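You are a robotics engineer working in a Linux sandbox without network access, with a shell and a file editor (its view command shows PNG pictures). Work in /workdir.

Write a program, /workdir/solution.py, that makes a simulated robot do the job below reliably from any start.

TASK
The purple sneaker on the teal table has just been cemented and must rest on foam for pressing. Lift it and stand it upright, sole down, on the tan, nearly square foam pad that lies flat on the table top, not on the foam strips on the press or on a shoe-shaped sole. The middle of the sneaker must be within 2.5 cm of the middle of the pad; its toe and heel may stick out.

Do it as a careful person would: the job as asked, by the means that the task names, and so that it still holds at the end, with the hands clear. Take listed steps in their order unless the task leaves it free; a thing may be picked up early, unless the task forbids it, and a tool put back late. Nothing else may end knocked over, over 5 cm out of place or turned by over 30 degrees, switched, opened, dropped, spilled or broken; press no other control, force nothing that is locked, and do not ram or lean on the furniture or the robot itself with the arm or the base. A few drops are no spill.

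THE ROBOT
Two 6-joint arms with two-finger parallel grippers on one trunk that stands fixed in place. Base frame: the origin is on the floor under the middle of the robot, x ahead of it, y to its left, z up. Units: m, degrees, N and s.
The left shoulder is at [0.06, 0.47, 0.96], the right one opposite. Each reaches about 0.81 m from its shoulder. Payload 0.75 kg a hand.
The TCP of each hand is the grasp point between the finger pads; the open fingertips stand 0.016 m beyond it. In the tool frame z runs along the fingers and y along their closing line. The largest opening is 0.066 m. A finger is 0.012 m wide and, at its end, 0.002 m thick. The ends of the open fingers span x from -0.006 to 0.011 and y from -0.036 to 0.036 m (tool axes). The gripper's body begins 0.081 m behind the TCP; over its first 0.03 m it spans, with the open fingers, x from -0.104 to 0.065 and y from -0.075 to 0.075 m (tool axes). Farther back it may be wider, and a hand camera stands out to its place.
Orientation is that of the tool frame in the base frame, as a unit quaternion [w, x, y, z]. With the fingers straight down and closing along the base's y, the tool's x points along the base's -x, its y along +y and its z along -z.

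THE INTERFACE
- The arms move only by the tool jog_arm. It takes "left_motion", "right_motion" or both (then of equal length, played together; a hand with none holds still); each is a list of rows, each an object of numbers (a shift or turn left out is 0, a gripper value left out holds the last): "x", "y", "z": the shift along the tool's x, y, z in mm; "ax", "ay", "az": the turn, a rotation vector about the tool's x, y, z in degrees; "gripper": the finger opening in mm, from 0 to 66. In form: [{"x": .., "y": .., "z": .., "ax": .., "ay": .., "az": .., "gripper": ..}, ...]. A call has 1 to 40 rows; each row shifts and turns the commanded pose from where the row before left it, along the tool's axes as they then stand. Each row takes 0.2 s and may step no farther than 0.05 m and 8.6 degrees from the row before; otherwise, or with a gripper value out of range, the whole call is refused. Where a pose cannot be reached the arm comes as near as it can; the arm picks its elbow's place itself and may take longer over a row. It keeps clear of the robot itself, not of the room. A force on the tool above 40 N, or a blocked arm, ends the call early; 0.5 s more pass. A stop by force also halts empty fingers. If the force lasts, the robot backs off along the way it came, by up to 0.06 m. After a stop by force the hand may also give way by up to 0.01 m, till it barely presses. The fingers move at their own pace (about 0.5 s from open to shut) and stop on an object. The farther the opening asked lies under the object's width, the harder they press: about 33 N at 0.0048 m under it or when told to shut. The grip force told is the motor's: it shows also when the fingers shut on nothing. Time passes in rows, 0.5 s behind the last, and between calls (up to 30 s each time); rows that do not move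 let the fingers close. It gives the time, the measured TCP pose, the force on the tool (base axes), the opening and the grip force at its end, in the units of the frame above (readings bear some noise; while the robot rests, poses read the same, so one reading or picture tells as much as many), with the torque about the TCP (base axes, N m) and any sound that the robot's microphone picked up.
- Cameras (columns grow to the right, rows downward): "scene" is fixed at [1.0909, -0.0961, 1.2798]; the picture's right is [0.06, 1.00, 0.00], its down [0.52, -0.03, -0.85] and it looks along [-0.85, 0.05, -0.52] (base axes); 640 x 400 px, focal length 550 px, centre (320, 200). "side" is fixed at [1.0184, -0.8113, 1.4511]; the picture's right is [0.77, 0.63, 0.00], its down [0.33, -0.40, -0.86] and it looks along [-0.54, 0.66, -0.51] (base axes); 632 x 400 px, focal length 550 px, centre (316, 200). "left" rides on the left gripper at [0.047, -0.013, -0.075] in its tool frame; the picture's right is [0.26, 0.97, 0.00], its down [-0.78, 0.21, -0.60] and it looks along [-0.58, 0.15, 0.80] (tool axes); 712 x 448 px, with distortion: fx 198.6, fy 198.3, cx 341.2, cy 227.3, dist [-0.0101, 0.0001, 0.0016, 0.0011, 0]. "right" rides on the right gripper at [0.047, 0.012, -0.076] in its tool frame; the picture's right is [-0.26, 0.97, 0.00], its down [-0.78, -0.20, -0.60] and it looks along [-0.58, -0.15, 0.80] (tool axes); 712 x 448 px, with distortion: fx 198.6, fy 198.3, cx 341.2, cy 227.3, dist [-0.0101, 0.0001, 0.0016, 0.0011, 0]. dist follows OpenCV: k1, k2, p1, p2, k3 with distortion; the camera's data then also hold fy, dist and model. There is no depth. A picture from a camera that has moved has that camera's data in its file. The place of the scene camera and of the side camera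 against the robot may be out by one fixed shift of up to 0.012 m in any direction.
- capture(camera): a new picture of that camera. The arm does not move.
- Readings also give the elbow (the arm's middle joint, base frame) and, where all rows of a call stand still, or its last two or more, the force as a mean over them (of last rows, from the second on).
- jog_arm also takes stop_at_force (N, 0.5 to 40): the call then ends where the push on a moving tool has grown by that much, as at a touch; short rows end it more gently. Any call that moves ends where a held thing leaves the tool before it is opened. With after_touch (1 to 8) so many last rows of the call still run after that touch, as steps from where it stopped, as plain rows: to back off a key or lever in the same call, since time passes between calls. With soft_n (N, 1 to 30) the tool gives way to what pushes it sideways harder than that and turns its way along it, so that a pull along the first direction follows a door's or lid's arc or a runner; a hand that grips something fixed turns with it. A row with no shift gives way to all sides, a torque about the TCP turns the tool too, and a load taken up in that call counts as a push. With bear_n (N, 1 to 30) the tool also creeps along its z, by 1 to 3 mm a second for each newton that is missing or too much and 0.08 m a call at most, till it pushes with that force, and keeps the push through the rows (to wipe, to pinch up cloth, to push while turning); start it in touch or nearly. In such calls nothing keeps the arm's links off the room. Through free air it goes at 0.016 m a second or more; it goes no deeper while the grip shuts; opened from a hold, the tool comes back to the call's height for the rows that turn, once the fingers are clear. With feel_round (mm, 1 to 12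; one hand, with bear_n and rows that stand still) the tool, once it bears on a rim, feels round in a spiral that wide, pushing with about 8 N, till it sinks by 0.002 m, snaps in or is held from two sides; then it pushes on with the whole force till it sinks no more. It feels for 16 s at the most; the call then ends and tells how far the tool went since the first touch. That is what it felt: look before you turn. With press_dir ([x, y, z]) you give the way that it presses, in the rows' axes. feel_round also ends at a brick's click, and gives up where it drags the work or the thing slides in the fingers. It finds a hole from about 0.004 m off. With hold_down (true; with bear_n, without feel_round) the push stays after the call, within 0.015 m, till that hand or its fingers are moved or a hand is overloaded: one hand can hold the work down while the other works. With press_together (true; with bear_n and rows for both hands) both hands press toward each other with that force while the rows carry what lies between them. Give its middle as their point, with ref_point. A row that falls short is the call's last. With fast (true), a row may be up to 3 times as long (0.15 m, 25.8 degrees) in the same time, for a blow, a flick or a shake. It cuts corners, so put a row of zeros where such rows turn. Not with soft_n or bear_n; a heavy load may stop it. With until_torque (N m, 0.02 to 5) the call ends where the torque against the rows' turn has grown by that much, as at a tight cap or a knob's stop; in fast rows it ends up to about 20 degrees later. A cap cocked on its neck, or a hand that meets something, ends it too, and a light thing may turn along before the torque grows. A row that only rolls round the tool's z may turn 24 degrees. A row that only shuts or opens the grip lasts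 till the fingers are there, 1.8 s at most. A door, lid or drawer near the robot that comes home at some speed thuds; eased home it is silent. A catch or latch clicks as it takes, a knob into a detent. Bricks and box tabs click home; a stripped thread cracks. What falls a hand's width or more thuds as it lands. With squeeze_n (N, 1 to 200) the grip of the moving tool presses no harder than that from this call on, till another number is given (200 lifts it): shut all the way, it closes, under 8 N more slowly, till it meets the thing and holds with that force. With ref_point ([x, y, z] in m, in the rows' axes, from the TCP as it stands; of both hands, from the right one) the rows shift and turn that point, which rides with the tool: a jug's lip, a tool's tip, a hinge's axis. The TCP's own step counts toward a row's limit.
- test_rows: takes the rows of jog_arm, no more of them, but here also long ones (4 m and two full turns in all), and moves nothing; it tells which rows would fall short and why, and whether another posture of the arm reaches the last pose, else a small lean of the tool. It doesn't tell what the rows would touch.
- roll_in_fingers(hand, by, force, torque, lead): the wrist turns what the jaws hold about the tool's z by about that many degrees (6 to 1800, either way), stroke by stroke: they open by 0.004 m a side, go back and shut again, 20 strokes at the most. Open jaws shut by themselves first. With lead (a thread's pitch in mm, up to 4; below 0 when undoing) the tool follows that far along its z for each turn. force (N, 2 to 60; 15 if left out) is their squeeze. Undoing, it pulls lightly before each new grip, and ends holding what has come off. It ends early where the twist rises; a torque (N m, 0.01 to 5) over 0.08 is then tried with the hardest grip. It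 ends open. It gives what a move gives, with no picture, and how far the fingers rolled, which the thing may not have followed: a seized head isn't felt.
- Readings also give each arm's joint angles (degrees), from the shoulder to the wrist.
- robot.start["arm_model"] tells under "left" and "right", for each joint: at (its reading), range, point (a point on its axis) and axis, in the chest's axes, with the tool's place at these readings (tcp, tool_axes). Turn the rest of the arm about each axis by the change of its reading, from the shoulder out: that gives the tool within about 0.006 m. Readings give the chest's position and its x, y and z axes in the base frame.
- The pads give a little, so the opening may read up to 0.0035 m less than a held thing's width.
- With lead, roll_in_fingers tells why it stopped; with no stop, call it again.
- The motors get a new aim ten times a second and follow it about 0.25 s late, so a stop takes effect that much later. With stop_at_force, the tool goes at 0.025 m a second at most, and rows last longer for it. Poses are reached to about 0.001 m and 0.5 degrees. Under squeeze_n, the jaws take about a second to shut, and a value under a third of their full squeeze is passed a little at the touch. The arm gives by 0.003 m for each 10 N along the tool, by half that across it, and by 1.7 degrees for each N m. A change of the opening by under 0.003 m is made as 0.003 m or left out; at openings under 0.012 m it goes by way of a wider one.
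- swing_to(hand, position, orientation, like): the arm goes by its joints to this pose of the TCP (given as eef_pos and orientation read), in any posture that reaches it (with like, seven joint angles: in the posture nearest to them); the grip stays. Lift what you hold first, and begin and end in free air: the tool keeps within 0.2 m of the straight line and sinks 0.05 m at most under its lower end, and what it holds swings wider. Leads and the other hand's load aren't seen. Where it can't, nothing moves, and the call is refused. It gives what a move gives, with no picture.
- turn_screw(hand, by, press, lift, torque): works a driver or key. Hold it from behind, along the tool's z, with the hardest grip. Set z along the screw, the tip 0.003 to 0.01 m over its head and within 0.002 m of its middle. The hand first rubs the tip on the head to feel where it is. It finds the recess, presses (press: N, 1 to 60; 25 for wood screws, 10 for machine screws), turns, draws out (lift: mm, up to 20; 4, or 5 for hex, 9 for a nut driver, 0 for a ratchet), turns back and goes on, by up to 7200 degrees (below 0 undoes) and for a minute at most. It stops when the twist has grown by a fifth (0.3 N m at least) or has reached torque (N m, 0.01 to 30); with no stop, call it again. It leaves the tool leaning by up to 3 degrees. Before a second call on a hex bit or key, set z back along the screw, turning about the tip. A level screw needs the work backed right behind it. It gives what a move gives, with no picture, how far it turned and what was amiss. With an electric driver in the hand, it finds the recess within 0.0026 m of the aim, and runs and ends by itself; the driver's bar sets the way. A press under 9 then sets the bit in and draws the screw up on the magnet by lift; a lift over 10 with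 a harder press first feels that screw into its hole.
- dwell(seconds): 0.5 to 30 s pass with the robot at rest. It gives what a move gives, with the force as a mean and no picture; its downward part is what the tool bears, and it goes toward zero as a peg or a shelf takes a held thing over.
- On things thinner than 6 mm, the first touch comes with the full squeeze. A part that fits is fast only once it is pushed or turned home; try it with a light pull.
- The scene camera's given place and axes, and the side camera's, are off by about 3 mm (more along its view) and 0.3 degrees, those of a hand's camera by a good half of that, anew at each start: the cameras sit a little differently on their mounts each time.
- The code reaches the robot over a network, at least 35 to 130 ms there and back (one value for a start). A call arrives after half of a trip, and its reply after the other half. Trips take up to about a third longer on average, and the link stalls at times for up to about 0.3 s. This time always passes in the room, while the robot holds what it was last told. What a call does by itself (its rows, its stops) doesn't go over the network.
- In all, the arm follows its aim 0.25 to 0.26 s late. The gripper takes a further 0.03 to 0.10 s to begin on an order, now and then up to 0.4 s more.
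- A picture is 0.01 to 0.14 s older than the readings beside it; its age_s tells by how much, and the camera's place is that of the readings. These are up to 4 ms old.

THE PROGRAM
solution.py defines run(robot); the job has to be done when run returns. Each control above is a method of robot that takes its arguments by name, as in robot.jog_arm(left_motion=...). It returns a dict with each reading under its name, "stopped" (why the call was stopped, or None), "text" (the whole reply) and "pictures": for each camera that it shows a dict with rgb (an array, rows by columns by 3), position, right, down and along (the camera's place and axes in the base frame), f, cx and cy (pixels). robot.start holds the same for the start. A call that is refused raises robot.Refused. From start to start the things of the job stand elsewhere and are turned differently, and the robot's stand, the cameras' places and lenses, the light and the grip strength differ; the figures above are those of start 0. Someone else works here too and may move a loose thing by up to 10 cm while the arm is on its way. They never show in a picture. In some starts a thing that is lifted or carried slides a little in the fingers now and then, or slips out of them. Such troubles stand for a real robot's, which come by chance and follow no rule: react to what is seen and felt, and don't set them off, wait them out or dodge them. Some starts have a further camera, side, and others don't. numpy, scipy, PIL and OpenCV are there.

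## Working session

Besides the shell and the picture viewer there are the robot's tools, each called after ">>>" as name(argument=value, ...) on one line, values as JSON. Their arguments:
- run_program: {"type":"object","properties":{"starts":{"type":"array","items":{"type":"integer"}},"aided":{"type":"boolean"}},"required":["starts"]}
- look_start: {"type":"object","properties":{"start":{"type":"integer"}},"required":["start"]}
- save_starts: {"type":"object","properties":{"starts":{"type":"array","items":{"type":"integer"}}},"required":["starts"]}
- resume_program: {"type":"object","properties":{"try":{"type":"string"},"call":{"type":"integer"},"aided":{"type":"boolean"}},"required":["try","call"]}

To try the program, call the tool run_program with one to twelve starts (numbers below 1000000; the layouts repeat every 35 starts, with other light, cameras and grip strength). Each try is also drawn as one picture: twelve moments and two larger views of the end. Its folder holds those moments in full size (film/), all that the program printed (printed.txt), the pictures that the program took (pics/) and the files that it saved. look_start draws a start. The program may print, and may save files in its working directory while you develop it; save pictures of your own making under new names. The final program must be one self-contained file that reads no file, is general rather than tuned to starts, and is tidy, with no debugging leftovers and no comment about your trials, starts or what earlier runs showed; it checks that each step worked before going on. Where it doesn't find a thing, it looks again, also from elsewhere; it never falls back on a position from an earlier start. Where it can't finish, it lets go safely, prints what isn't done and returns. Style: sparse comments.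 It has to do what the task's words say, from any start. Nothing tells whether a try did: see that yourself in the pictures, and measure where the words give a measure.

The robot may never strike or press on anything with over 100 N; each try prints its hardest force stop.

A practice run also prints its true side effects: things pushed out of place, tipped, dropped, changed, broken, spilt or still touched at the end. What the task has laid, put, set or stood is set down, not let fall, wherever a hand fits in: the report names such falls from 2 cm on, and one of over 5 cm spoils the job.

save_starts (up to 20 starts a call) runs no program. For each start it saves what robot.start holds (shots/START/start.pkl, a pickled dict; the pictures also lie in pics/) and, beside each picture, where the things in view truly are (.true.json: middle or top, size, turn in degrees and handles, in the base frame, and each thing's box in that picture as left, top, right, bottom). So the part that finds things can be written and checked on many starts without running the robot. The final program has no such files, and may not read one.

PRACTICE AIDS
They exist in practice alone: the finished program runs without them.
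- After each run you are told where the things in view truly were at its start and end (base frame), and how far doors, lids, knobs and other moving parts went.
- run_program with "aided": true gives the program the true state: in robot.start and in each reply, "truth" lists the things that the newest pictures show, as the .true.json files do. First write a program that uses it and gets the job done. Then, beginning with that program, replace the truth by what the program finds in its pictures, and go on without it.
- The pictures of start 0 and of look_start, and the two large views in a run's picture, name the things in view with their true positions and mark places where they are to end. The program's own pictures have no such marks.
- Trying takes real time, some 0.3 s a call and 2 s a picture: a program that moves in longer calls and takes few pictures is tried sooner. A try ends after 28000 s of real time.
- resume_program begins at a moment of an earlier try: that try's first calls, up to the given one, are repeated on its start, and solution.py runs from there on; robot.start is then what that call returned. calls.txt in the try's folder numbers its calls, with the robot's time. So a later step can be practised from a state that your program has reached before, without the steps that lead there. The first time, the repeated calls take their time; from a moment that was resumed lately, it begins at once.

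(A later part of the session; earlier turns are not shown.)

View /workdir/dev/t.png

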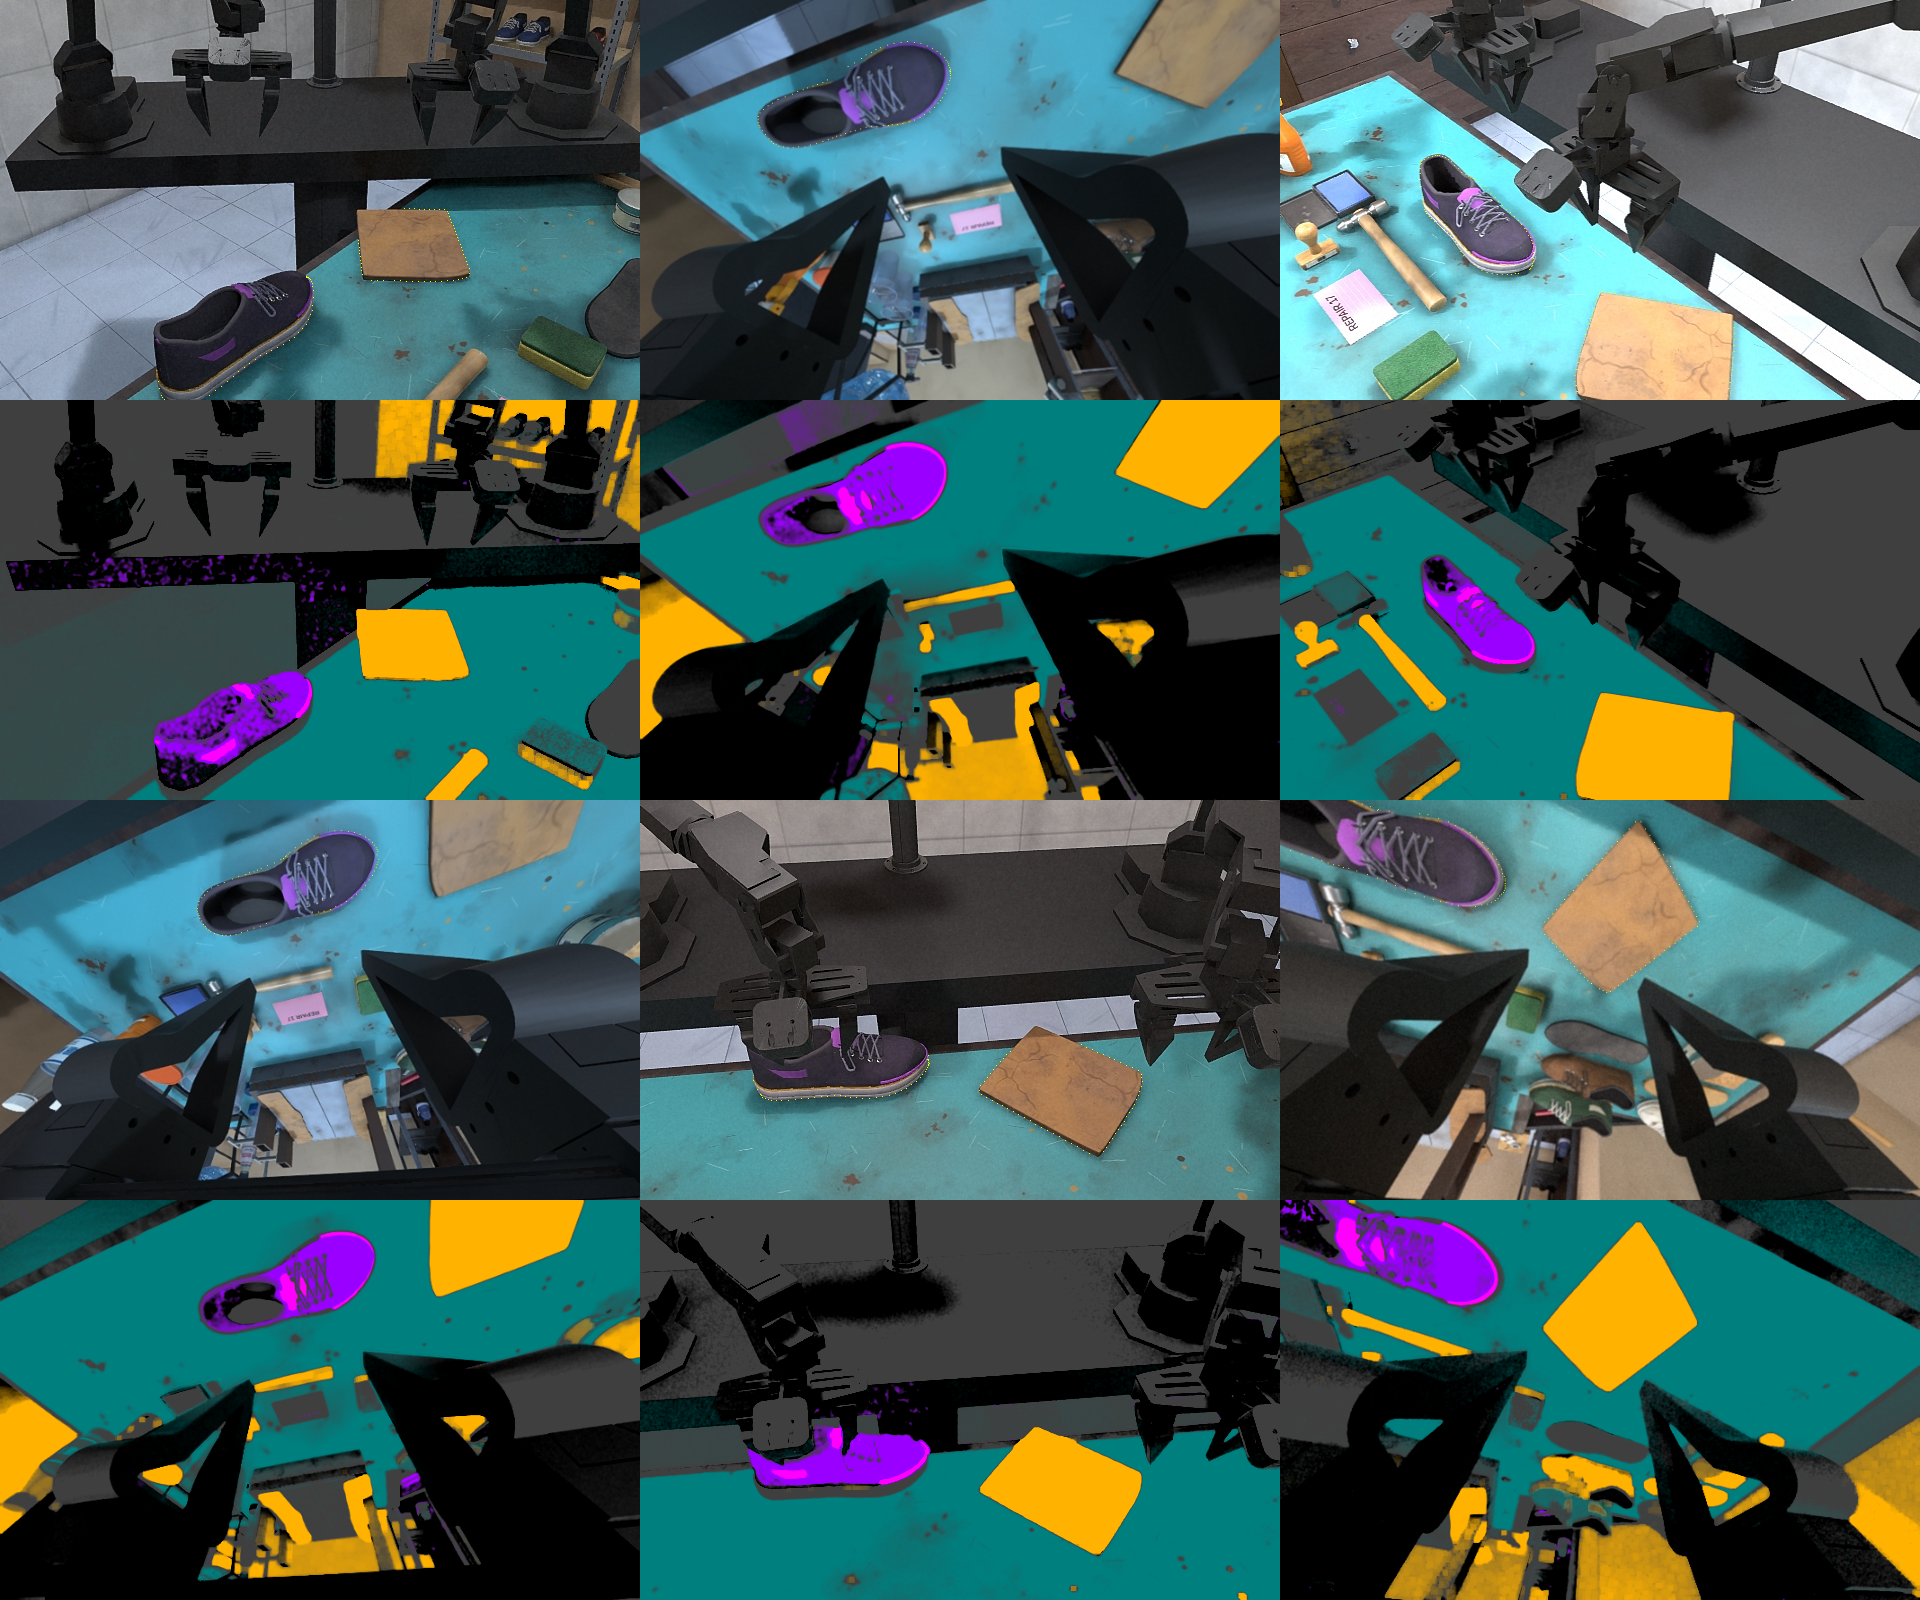

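```bash
cd /workdir; ls; ls dev src; cat dev/build.py; cat src/a_geometry.py src/b_shapes.py
```

```text
dev
pics
runs
shots
solution.py
src
start0
dev:
allviews.pkl
ba.py
ba1.pkl
ba2.py
ba34.pkl
base.py
build.py
col.py
crops.png
crops.py
fing.py
fr.py
he.py
he2.py
hull.npz
hull.png
hull.py
list.py
m0.png
m1.png
m2.png
m3.png
m4.png
m5.png
m6.png
mont.py
ortho.png
ortho.py
pad0.txt
padres.py
padshape.py
sections0.txt
sol.py
t.png
t_align.py
tri.py
tri2.py
views.png
views.py
vis.py

src:
a_geometry.py
b_shapes.py
c_view.py
import glob,sys,os
def build(out='solution.py',parts=None):
    s=''.join(open(f).read() for f in sorted(glob.glob('/workdir/src/*.py')) if parts is None or os.path.basename(f)[0] in parts)
    k='1' if os.path.exists('/workdir/dev/sections1.txt') else '0'
    s=s.replace('@SECTIONS@','\n'.join('    '+l for l in open(f'/workdir/dev/sections{k}.txt').read().strip().split('\n'))).replace('@PAD@',open(f'/workdir/dev/pad{k}.txt').read().strip())
    open(out,'w').write(s)
if __name__=='__main__': build(*sys.argv[1:])
"""Stand the purple sneaker, sole down, on the middle of the tan foam pad.

The outlines of sneaker and pad are fitted in all cameras; the same fits calibrate the arms
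and the cameras. A hand pinches the collar's side wall and carries the sneaker low over the
table. Where no single arm spans the way, the sneaker is set down once and changes hands.
"""
import cv2
import numpy as np
from scipy.interpolate import PchipInterpolator
from scipy.ndimage import map_coordinates
from scipy.spatial.transform import Rotation

HANDS = ("left", "right")
UP = np.array([0.0, 0.0, 1.0])


# ---------------------------------------------------------------- geometry

def rot(degrees):
    return cv2.Rodrigues(np.radians(np.asarray(degrees, float)))[0]


def turn_of(matrix):
    return Rotation.from_matrix(matrix[:3, :3]).as_rotvec(degrees=True)


def frame(place=(0, 0, 0), axes=np.eye(3)):
    pose = np.eye(4)
    pose[:3, :3], pose[:3, 3] = axes, place
    return pose


def flat(x, y, z, yaw):
    return frame((x, y, z), rot(UP * yaw))


def inverse(pose):
    return frame(-pose[:3, :3].T @ pose[:3, 3], pose[:3, :3].T)


def carried(pose, points):
    return points @ pose[:3, :3].T + pose[:3, 3]


def raised(pose, height):
    return frame(UP * height) @ pose


def yaw_of(pose):
    return np.degrees(np.arctan2(pose[1, 0], pose[0, 0]))


def tilt_of(pose):
    return np.degrees(np.arccos(np.clip(pose[2, 2], -1, 1)))


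def wrap(degrees):
    return (degrees + 180) % 360 - 180


def gap(a, b):
    return np.linalg.norm(a[:2, 3] - b[:2, 3])


def ramp(value, zero, one):
    return np.clip((value - zero) / (one - zero), 0, 1)


# ---------------------------------------------------------------- shapes

# Cross-sections of the sneaker from heel to toe, in mm from the middle of its footprint: x at
# the sole and at the top, z of sole and top, middle and half width of the sole, middle of the
# top, and the upper's half width at 50, 85 and 100 % of its height.
SECTIONS = np.array([
@SECTIONS@
])
SOLE_HEIGHT = 22
PAD_OUTLINE = np.array([@PAD@]) / 1000
PAD_HEIGHT = 0.012


def sneaker_rings(sections):
    count = len(sections)
    rows = PchipInterpolator(np.arange(count), sections)(np.linspace(0, count - 1, 3 * count - 2))
    x0, x1, z0, z1, mid0, half0, mid1, half1, half2, half3 = rows.T[:, :, None]
    rise = np.array([0, 0, 0, 0.25, 0.5, 0.68, 0.85, 1, 1])
    half = np.hstack([half0 / 3, half0, half0, (half0 + half1) / 2, half1, (half1 + half2) / 2,
                      half2, half3, half3 / 3])
    z = z0 + SOLE_HEIGHT * (np.arange(9) > 1) + rise * (z1 - z0 - SOLE_HEIGHT)
    x, mid = x0 + rise * (x1 - x0), mid0 + rise * (mid1 - mid0)
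    return np.hstack([np.dstack([x, mid + half, z]), np.dstack([x, mid - half, z])[:, ::-1]]) / 1000


def pad_rings(outline):
    edges = zip(outline, np.roll(outline, -1, axis=0))
    ring = np.vstack([np.linspace(a, b, int(np.linalg.norm(b - a) / 0.01) + 1, endpoint=False)
                      for a, b in edges])
    return np.array([np.c_[ring, np.full(len(ring), z)] for z in (0, PAD_HEIGHT)])


class Shape:
    """A closed surface lofted through convex rings."""

    def __init__(self, name, rings):
        self.name, self.rings = name, rings
        ends = [np.broadcast_to(ring.mean(0), (1,) + ring.shape) for ring in (rings[0], rings[-1])]
        grid = np.vstack([ends[0], rings, ends[1]])
        self.points = grid.reshape(-1, 3)
        index = np.arange(len(self.points)).reshape(grid.shape[:2])
        beside = np.roll(index, -1, axis=1)
        a, b, c, d = (self.points[k.ravel()] for k in (index[:-1], beside[:-1], beside[1:], index[1:]))
        self.centres, self.normals = (a + b + c + d) / 4, np.cross(c - a, d - b)
        self.normals *= np.sign(np.sum(self.normals * (self.centres - self.points.mean(0))))
        # Each edge: its two ends and its two faces.
        around = np.dstack([index[1:-1], beside[1:-1], index[:-2], index[1:-1]])
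        along = np.dstack([beside[:-1], beside[1:], index[:-1], beside[:-1]])
        self.edges = np.vstack([around.reshape(-1, 4), along.reshape(-1, 4)])

    def paint(self, mask, pixels):
        pixels = np.round(np.clip(pixels, -4000, 4000) * 16 - 8).astype(np.int32)
        for pair in zip(pixels[:-1], pixels[1:]):
            cv2.fillConvexPoly(mask, cv2.convexHull(np.vstack(pair)), 1, shift=4)
        return mask

    def slice(self, height):
        """The outline of what stands at least this high, seen from above."""
        rings = [ring[ring[:, 2] >= height, :2] for ring in self.rings]
        if len(rings) == 2:
            return rings[1]
        rings = [ring[np.argsort(ring[:, 1])] for ring in rings if len(ring)]
        return np.array([ring[0] for ring in rings] + [ring[-1] for ring in rings[::-1]])


SNEAKER = Shape("sneaker", sneaker_rings(SECTIONS))
PAD = Shape("pad", pad_rings(PAD_OUTLINE))
```

```bash
cd /workdir; cat src/c_view.py; cat dev/vis.py; cat dev/t_align.py; cat dev/sections0.txt dev/pad0.txt
```

```text
# ---------------------------------------------------------------- pictures

def gauss_newton(residuals, start, rounds):
    """Least squares over unknowns of order one; gives them and their covariance."""
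    x = np.array(start, float)
    for _ in range(rounds):
        r = residuals(x)
        slope = np.array([(residuals(x + 1e-3 * unit) - r) / 1e-3 for unit in np.eye(len(x))]).T
        covariance = np.linalg.inv(slope.T @ slope)
        x -= covariance @ slope.T @ r
    return x, covariance


class Sighting:
    """Points on a shape's outline and the edges that a picture shows for them."""

    def __init__(self, view, shape, points, pixels, normals, weights):
        self.view, self.shape = view, shape
        self.points, self.pixels, self.normals, self.weights = points, pixels, normals, weights
        self.pose, self.quality = None, 0.0

    def misses(self, seen):
        pixels = self.view.project(carried(seen, self.points))
        return np.sum((pixels - self.pixels) * self.normals, axis=1)


class View:
    """One picture, with its colours judged against the teal of the table."""

    def __init__(self, camera, picture, joints=None):
        self.camera, self.picture, self.joints = camera, picture, joints
        self.given = frame(picture["position"],
                           np.array([picture[axis] for axis in ("right", "down", "along")]).T)
        rgb = cv2.GaussianBlur(np.asarray(picture["rgb"], np.float32), (0, 0), 0.6) + 4
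        self.size = rgb.shape[:2]
        red, green, blue = np.moveaxis(rgb, 2, 0)
        table = (green > 1.4 * red) & (blue > 0.85 * green) & (blue < 1.3 * green) & (green > 70)
        reference = np.median(rgb[table], axis=0) if table.sum() > 500 else np.float32([93, 169, 179])
        red, green, blue = np.moveaxis(np.log(rgb / reference), 2, 0)
        warm, cool, light = red - green, blue - green, (red + green + blue) / 3
        self.teal = ramp(warm, 0.55, 0.1) * ramp(abs(cool), 0.38, 0.28) * ramp(light, -1.5, -1.2)
        tan = ramp(cool, -0.08, -0.22) * ramp(warm, 0.3, 0.6) * ramp(light, -1.2, -0.9)
        self.tan = cv2.morphologyEx(tan * ramp(cool, -0.85, -0.7), cv2.MORPH_OPEN, np.ones((5, 5)))
        self.trim = ramp(warm + cool, 1.15, 1.45) * ramp(cool, 0.2, 0.35)
        hue = cv2.GaussianBlur(np.minimum(warm - 0.5, cool), (0, 0), 1.2)
        self.purple = np.maximum(ramp(hue, 0.03, 0.11) * ramp(light, 0.0, -0.2), self.trim)
        self.black = ramp(light, -0.8, -1.1) * (1 - self.purple)
        self.ground = np.maximum(self.teal, self.tan)

    def project(self, points):
        """Pixels of points given in the camera's frame."""
        picture = self.picture
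        depth = np.maximum(points[..., 2], 1e-3)
        x, y = np.clip(points[..., 0] / depth, -4, 4), np.clip(points[..., 1] / depth, -4, 4)
        if picture.get("dist") is not None:
            k1, k2, p1, p2, k3 = picture["dist"]
            r2 = x * x + y * y
            gain = 1 + r2 * (k1 + r2 * (k2 + r2 * k3))
            x, y = (x * gain + 2 * p1 * x * y + p2 * (r2 + 2 * x * x),
                    y * gain + 2 * p2 * x * y + p1 * (r2 + 2 * y * y))
        return np.stack([picture["cx"] + picture["f"] * x,
                         picture["cy"] + picture.get("fy", picture["f"]) * y], axis=-1)

    @staticmethod
    def sample(layer, pixels):
        return map_coordinates(layer, [pixels[..., 1] - 0.5, pixels[..., 0] - 0.5], order=1,
                               output=np.float32)

    def silhouette(self, shape, seen):
        return shape.paint(np.zeros(self.size, np.uint8), self.project(carried(seen, shape.rings)))

    def colours(self, shape):
        """Where the shape may be, and where it can't be."""
        if shape is PAD:
            return self.tan, self.teal
        return (1 - self.ground) * (1 - self.black), self.ground

    def trace(self, shape, seen, reach):
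        """Looks across the shape's outline, up to reach pixels, for its edge in the picture."""
        front = np.sum(shape.normals * (inverse(seen)[:3, 3] - shape.centres), axis=1) > 0
        edges = shape.edges[front[shape.edges[:, 2]] != front[shape.edges[:, 3]]]
        ends = shape.points[edges[:, :2]]
        points = ends.mean(axis=1)
        pixels = self.project(carried(seen, points))
        run = np.diff(self.project(carried(seen, ends)), axis=1)[:, 0]
        lengths = np.linalg.norm(run, axis=1) + 1e-9
        normals = run[:, ::-1] * [1, -1] / lengths[:, None]
        body = self.silhouette(shape, seen)
        outer = self.sample(body, pixels - 2 * normals) - self.sample(body, pixels + 2 * normals)
        normals *= np.sign(outer)[:, None]
        steps = np.arange(-reach - 3, reach + 3.5)
        lines = pixels[:, None] + steps[:, None] * normals[:, None]
        inside, outside = (self.sample(layer, lines) for layer in self.colours(shape))
        around = np.lib.stride_tricks.sliding_window_view
        fit = np.minimum(around(inside[:, :-3], 3, axis=1).mean(axis=2),
                         around(outside[:, 3:], 3, axis=1).mean(axis=2))
        best = np.argmax(fit * (1 - 0.3 * abs(steps[2:-3] + 0.5) / reach), axis=1)
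        rows = np.arange(len(best))
        shift = steps[best] - 0.5 + np.sum(1 - around(outside, 6, axis=1)[rows, best], axis=1)
        keep = (abs(outer) > 0.7) & (fit[rows, best] > 0.6)
        depth = carried(seen, points)[:, 2]
        noise = np.hypot(0.6, 0.0012 * self.picture["f"] / np.maximum(depth, 0.02))
        share = lengths / max(lengths[abs(outer) > 0.7].sum(), 1)
        weights = np.sqrt(20 * share) / noise
        sighting = Sighting(self, shape, points[keep], (pixels + shift[:, None] * normals)[keep],
                            normals[keep], weights[keep])
        close = abs(shift) < 2 * noise
        sighting.quality = share[keep & close].sum()
        sighting.weights /= np.hypot(1, shift / np.maximum(1.5 * noise, reach / 2.5))[keep]
        return sighting

    def align(self, shape, eye, pose, reaches=(10, 7, 5, 3, 3, 3)):
        """Fits the shape to this picture alone, from a pose near the right one."""
        def moved(x):
            return frame(pose[:3, 3] + x[:3] * [0.03, 0.03, 0.015], rot(x[3:] * [6, 6, 15]) @ pose[:3, :3])

        to_eye, x = inverse(eye), np.zeros(6)
        for reach in reaches:
            edges = self.trace(shape, to_eye @ moved(x), reach)
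            if len(edges.points) < 8:
                return None
            x, _ = gauss_newton(lambda x: np.r_[edges.weights * edges.misses(to_eye @ moved(x)), x], x, 1)
        sighting = self.trace(shape, to_eye @ moved(x), 3)
        sighting.pose = moved(x)
        body = cv2.erode(self.silhouette(shape, to_eye @ sighting.pose), np.ones((5, 5))) > 0
        own = self.tan if shape is PAD else self.purple
        if body.sum() < 200 or self.colours(shape)[1][body].mean() > 0.05 or own[body].mean() < 0.15:
            return None
        return sighting

import numpy as np, cv2, pickle, json, glob
def proj(p,P):
    P=np.asarray(P,float)
    d=P-np.asarray(p['position'])
    z=d@np.asarray(p['along']); z=np.where(np.abs(z)<1e-6,1e-6,z)
    x=d@np.asarray(p['right'])/z; y=d@np.asarray(p['down'])/z
    if p.get('dist') is not None:
        k1,k2,p1,p2,k3=p['dist']; r2=x*x+y*y; r2=np.minimum(r2,9)
        k=1+k1*r2+k2*r2**2+k3*r2**3
        x,y=x*k+2*p1*x*y+p2*(r2+2*x*x), y*k+p1*(r2+2*y*y)+2*p2*x*y
    return np.stack([p['cx']+p['f']*x,p['cy']+p.get('fy',p['f'])*y],-1),z
def Rz(a):
    a=np.radians(a); return np.array([[np.cos(a),-np.sin(a),0],[np.sin(a),np.cos(a),0],[0,0,1]])
def truth(i):
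    T={}
    for f in glob.glob(f'/workdir/shots/{i}/pics/*.true.json'):
        for t in json.load(open(f))['things']: T[t['name']]=t
    return T
def shot(i): return pickle.load(open(f'/workdir/shots/{i}/start.pkl','rb'))
SN='freshly cemented purple sneaker'
import sys,time; sys.path.insert(0,'dev')
import build; build.build('dev/sol.py','abc')
from vis import shot,truth,SN
from sol import *
out=[]
for i,c in [(0,'scene'),(3,'right'),(8,'side'),(22,'right'),(27,'scene'),(34,'left')]:
    p=shot(i)['pictures'][c]; T=truth(i); t0=time.time(); v=View(c,p); t1=time.time()
    im=p['rgb'][:,:,::-1].copy()
    cl=np.dstack([v.purple+v.teal*.5,v.teal*.5+v.tan*.7,v.purple*.6+v.tan+v.trim*.4])+0.25*(1-v.black[...,None])*(1-np.maximum(v.ground,v.purple))[...,None]
    for sh,t in((SNEAKER,T[SN]),(PAD,T['foam pad'])):
        s=v.align(sh,v.given,flat(*t['centre'][:2],0.71,t['yaw']))
        if s is None: print(i,c,sh.name,None); continue
        print(i,c,sh.name,round(s.quality,2),((s.pose[:3,3]-[*t['centre'][:2],.71])*1000).round(1),round(tilt_of(s.pose),1),round(wrap(yaw_of(s.pose)-t['yaw']),1),round(t1-t0,3),round(time.time()-t1,3))
        for a in v.project(carried(inverse(v.given)@s.pose,s.points)): cv2.circle(im,tuple(a.astype(int)),0,(0,255,255),-1)
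    out.append(np.vstack([cv2.resize(im,(640,400)),cv2.resize((np.clip(cl,0,1)*255).astype(np.uint8),(640,400))]))
cv2.imwrite('dev/t.png',np.vstack([np.hstack(out[:3]),np.hstack(out[3:])]))
[-135,-133,0,90,0,8,0,8,8,6],
[-131,-129,0,93,0,18,0,17,16,14],
[-120,-119,0,92,0,28,0,27,25,23],
[-100,-100,0,84,0,34,0,33,32,29],
[-70,-70,0,77,0,35,0,34,33,30],
[-40,-40,0,86,0,35,0,34,31,27],
[-10,-10,0,97,0,37,0,34,27,17],
[15,15,0,90,0,44,0,39,28,14],
[45,45,0,72,0,50,0,44,30,12],
[75,75,1,58,0,48,0,42,28,12],
[102,102,4,49,0,39,0,33,22,10],
[122,120,8,42,0,25,0,20,14,6],
[132,128,10,37,0,12,0,9,6,3],
[135,131,10,35,0,4,0,3,2,1],
(-89, 97), (-30, 103), (82, 103), (89, -84), (68, -95), (30, -101), (-80, -103)
```

```bash
cd /workdir; cat dev/base.py; ls runs; ls runs/003_start8 runs/005_start8 runs/007_start1 | head -80
```

```text
import numpy as np, cv2, pickle, time
from scipy.spatial.transform import Rotation as Rot

def quatR(q): return Rot.from_quat([q[1],q[2],q[3],q[0]]).as_matrix()
def Rz(a): return Rot.from_euler('z',a,degrees=True).as_matrix()
def Ry(a): return Rot.from_euler('y',a,degrees=True).as_matrix()
def Rx(a): return Rot.from_euler('x',a,degrees=True).as_matrix()
DOWN=np.diag([-1.,1,-1])
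def tool(yaw,pitch=0,roll=0):
    # pitch>0: fingers point forward (along yaw)
    return Rz(yaw)@Rx(roll)@Ry(-pitch)@DOWN

class Bot:
    def __init__(s,robot):
        s.r=robot; s.st=dict(robot.start); s.log=[]
    def up(s,rep):
        s.st.update({k:v for k,v in rep.items()}); return rep
    def pose(s,h): return np.array(s.st[h+'_eef_pos']),quatR(s.st[h+'_orientation'])
    def rows(s,h,way,step=0.03,turn=7.0,grip=None):
        p,R=s.pose(h); rows=[]
        for (p1,R1) in way:
            p1=np.array(p1,float)
            rv=Rot.from_matrix(R.T@R1).as_rotvec(degrees=True)
            n=int(max(1,np.ceil(np.linalg.norm(p1-p)/step),np.ceil(np.linalg.norm(rv)/turn)))
            d=(p1-p)/n; dR=Rot.from_rotvec(rv/n,degrees=True).as_matrix()
            for i in range(n):
                t=R.T@d*1000
                row=dict(x=t[0],y=t[1],z=t[2],ax=rv[0]/n,ay=rv[1]/n,az=rv[2]/n)
                if grip is not None: row['gripper']=grip
                rows.append({k:float(v) for k,v in row.items()}); R=R@dR
            p=p1
        return rows
    def go(s,h,way,step=0.03,turn=7.0,grip=None,**kw):
        rows=s.rows(h,way,step,turn,grip)
        for i in range(0,len(rows),40):
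            rep=s.up(s.r.jog_arm(**{h+'_motion':rows[i:i+40]},**kw))
            if rep['stopped']: break
        p,R=s.pose(h)
        print(h,'t',s.st['time'],'pos',p,'err mm',np.round((p-way[-1][0])*1000,1),'deg',round(Rot.from_matrix(R.T@way[-1][1]).magnitude()*57.3,1),'F',s.st[h+'_ft_force'],'T',s.st[h+'_wrist_torque'],'w',s.st[h+'_gripper_width'],s.st[h+'_grasp_force'],'stopped',rep['stopped'],list(rep.get('pictures',{})))
        return rep
    def grip(s,h,mm,n=1,**kw):
        rep=s.up(s.r.jog_arm(**{h+'_motion':[{'gripper':mm}]*n},**kw))
        print(h,'grip',s.st[h+'_gripper_width'],s.st[h+'_grasp_force'],'F',s.st[h+'_ft_force'],'T',s.st[h+'_wrist_torque'],'pos',s.st[h+'_eef_pos'],rep['stopped'])
        return rep
    def cap(s,c):
        rep=s.r.capture(camera=c); s.up(rep)
        s.log.append((c,rep['pictures'][c],rep.get('truth'),{k:v for k,v in s.st.items() if k not in('pictures','truth','arm_model')}))
        return rep
    def save(s): pickle.dump(s.log,open('log.pkl','wb'))
def thing(truth,name):
    if isinstance(truth,dict): truth=truth.get('things',truth)
    for t in truth:
        if name in t['name']: return t

class Bot2(Bot):
    def __init__(s,robot):
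        super().__init__(robot); s.cmd={h:s.pose(h) for h in('left','right')}
    def send(s,h,way,step=0.03,turn=7.0,grip=None,**kw):
        p,R=s.cmd[h]; rows=[]
        for (p1,R1) in way:
            p1=np.array(p1,float)
            rv=Rot.from_matrix(R.T@R1).as_rotvec(degrees=True)
            n=int(max(1,np.ceil(np.linalg.norm(p1-p)/step),np.ceil(np.linalg.norm(rv)/turn)))
            d=(p1-p)/n; dR=Rot.from_rotvec(rv/n,degrees=True).as_matrix()
            for i in range(n):
                t=R.T@d*1000
                row=dict(x=t[0],y=t[1],z=t[2],ax=rv[0]/n,ay=rv[1]/n,az=rv[2]/n)
                if grip is not None: row['gripper']=grip
                rows.append({k:float(v) for k,v in row.items()}); R=R@dR
            p=p1
        for i in range(0,len(rows),40):
            rep=s.up(s.r.jog_arm(**{h+'_motion':rows[i:i+40]},**kw))
            if rep['stopped']: break
        s.cmd[h]=(p,R)
        if rep['stopped'] or 'short' in rep['text']:
            print('  !!',rep['stopped'],[l for l in rep['text'].split('\n') if 'short' in l]); s.cmd[h]=s.pose(h)
        return rep
    def go(s,h,way,fix=2,tag='',**kw):
        rep=s.send(h,way,**kw); errs=[]
        for k in range(fix+1):
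            p,R=s.pose(h); e=np.array(way[-1][0])-p; dR=way[-1][1]@R.T
            errs.append((np.round(-e*1000,1).tolist(),round(Rot.from_matrix(dR).magnitude()*57.3,1)))
            if k==fix or rep['stopped'] or np.linalg.norm(e)<0.002: break
            rep=s.send(h,[(s.cmd[h][0]+e,dR@s.cmd[h][1])])
        print(tag,h,s.st['time'],errs,'F',s.st[h+'_ft_force'],'T',s.st[h+'_wrist_torque'],'w',s.st[h+'_gripper_width'],s.st[h+'_grasp_force'])
        return rep
    def sneaker(s,cam='scene'):
        t=thing(s.cap(cam)['truth'],'purple'); print('   SN',t['centre'],t['yaw'],t['tilt'],t['foot_top_z']); return t
003_start8
004_start8
005_start8
006_start12
007_start1
007_start34
runs/003_start8:
calls.txt
film
film.png
log.pkl
pics
printed.txt
solution.py

runs/005_start8:
calls.txt
film
film.png
log.pkl
pics
printed.txt
solution.py

runs/007_start1:
calls.txt
film
film.png
log.pkl
pics
printed.txt
solution.py
```

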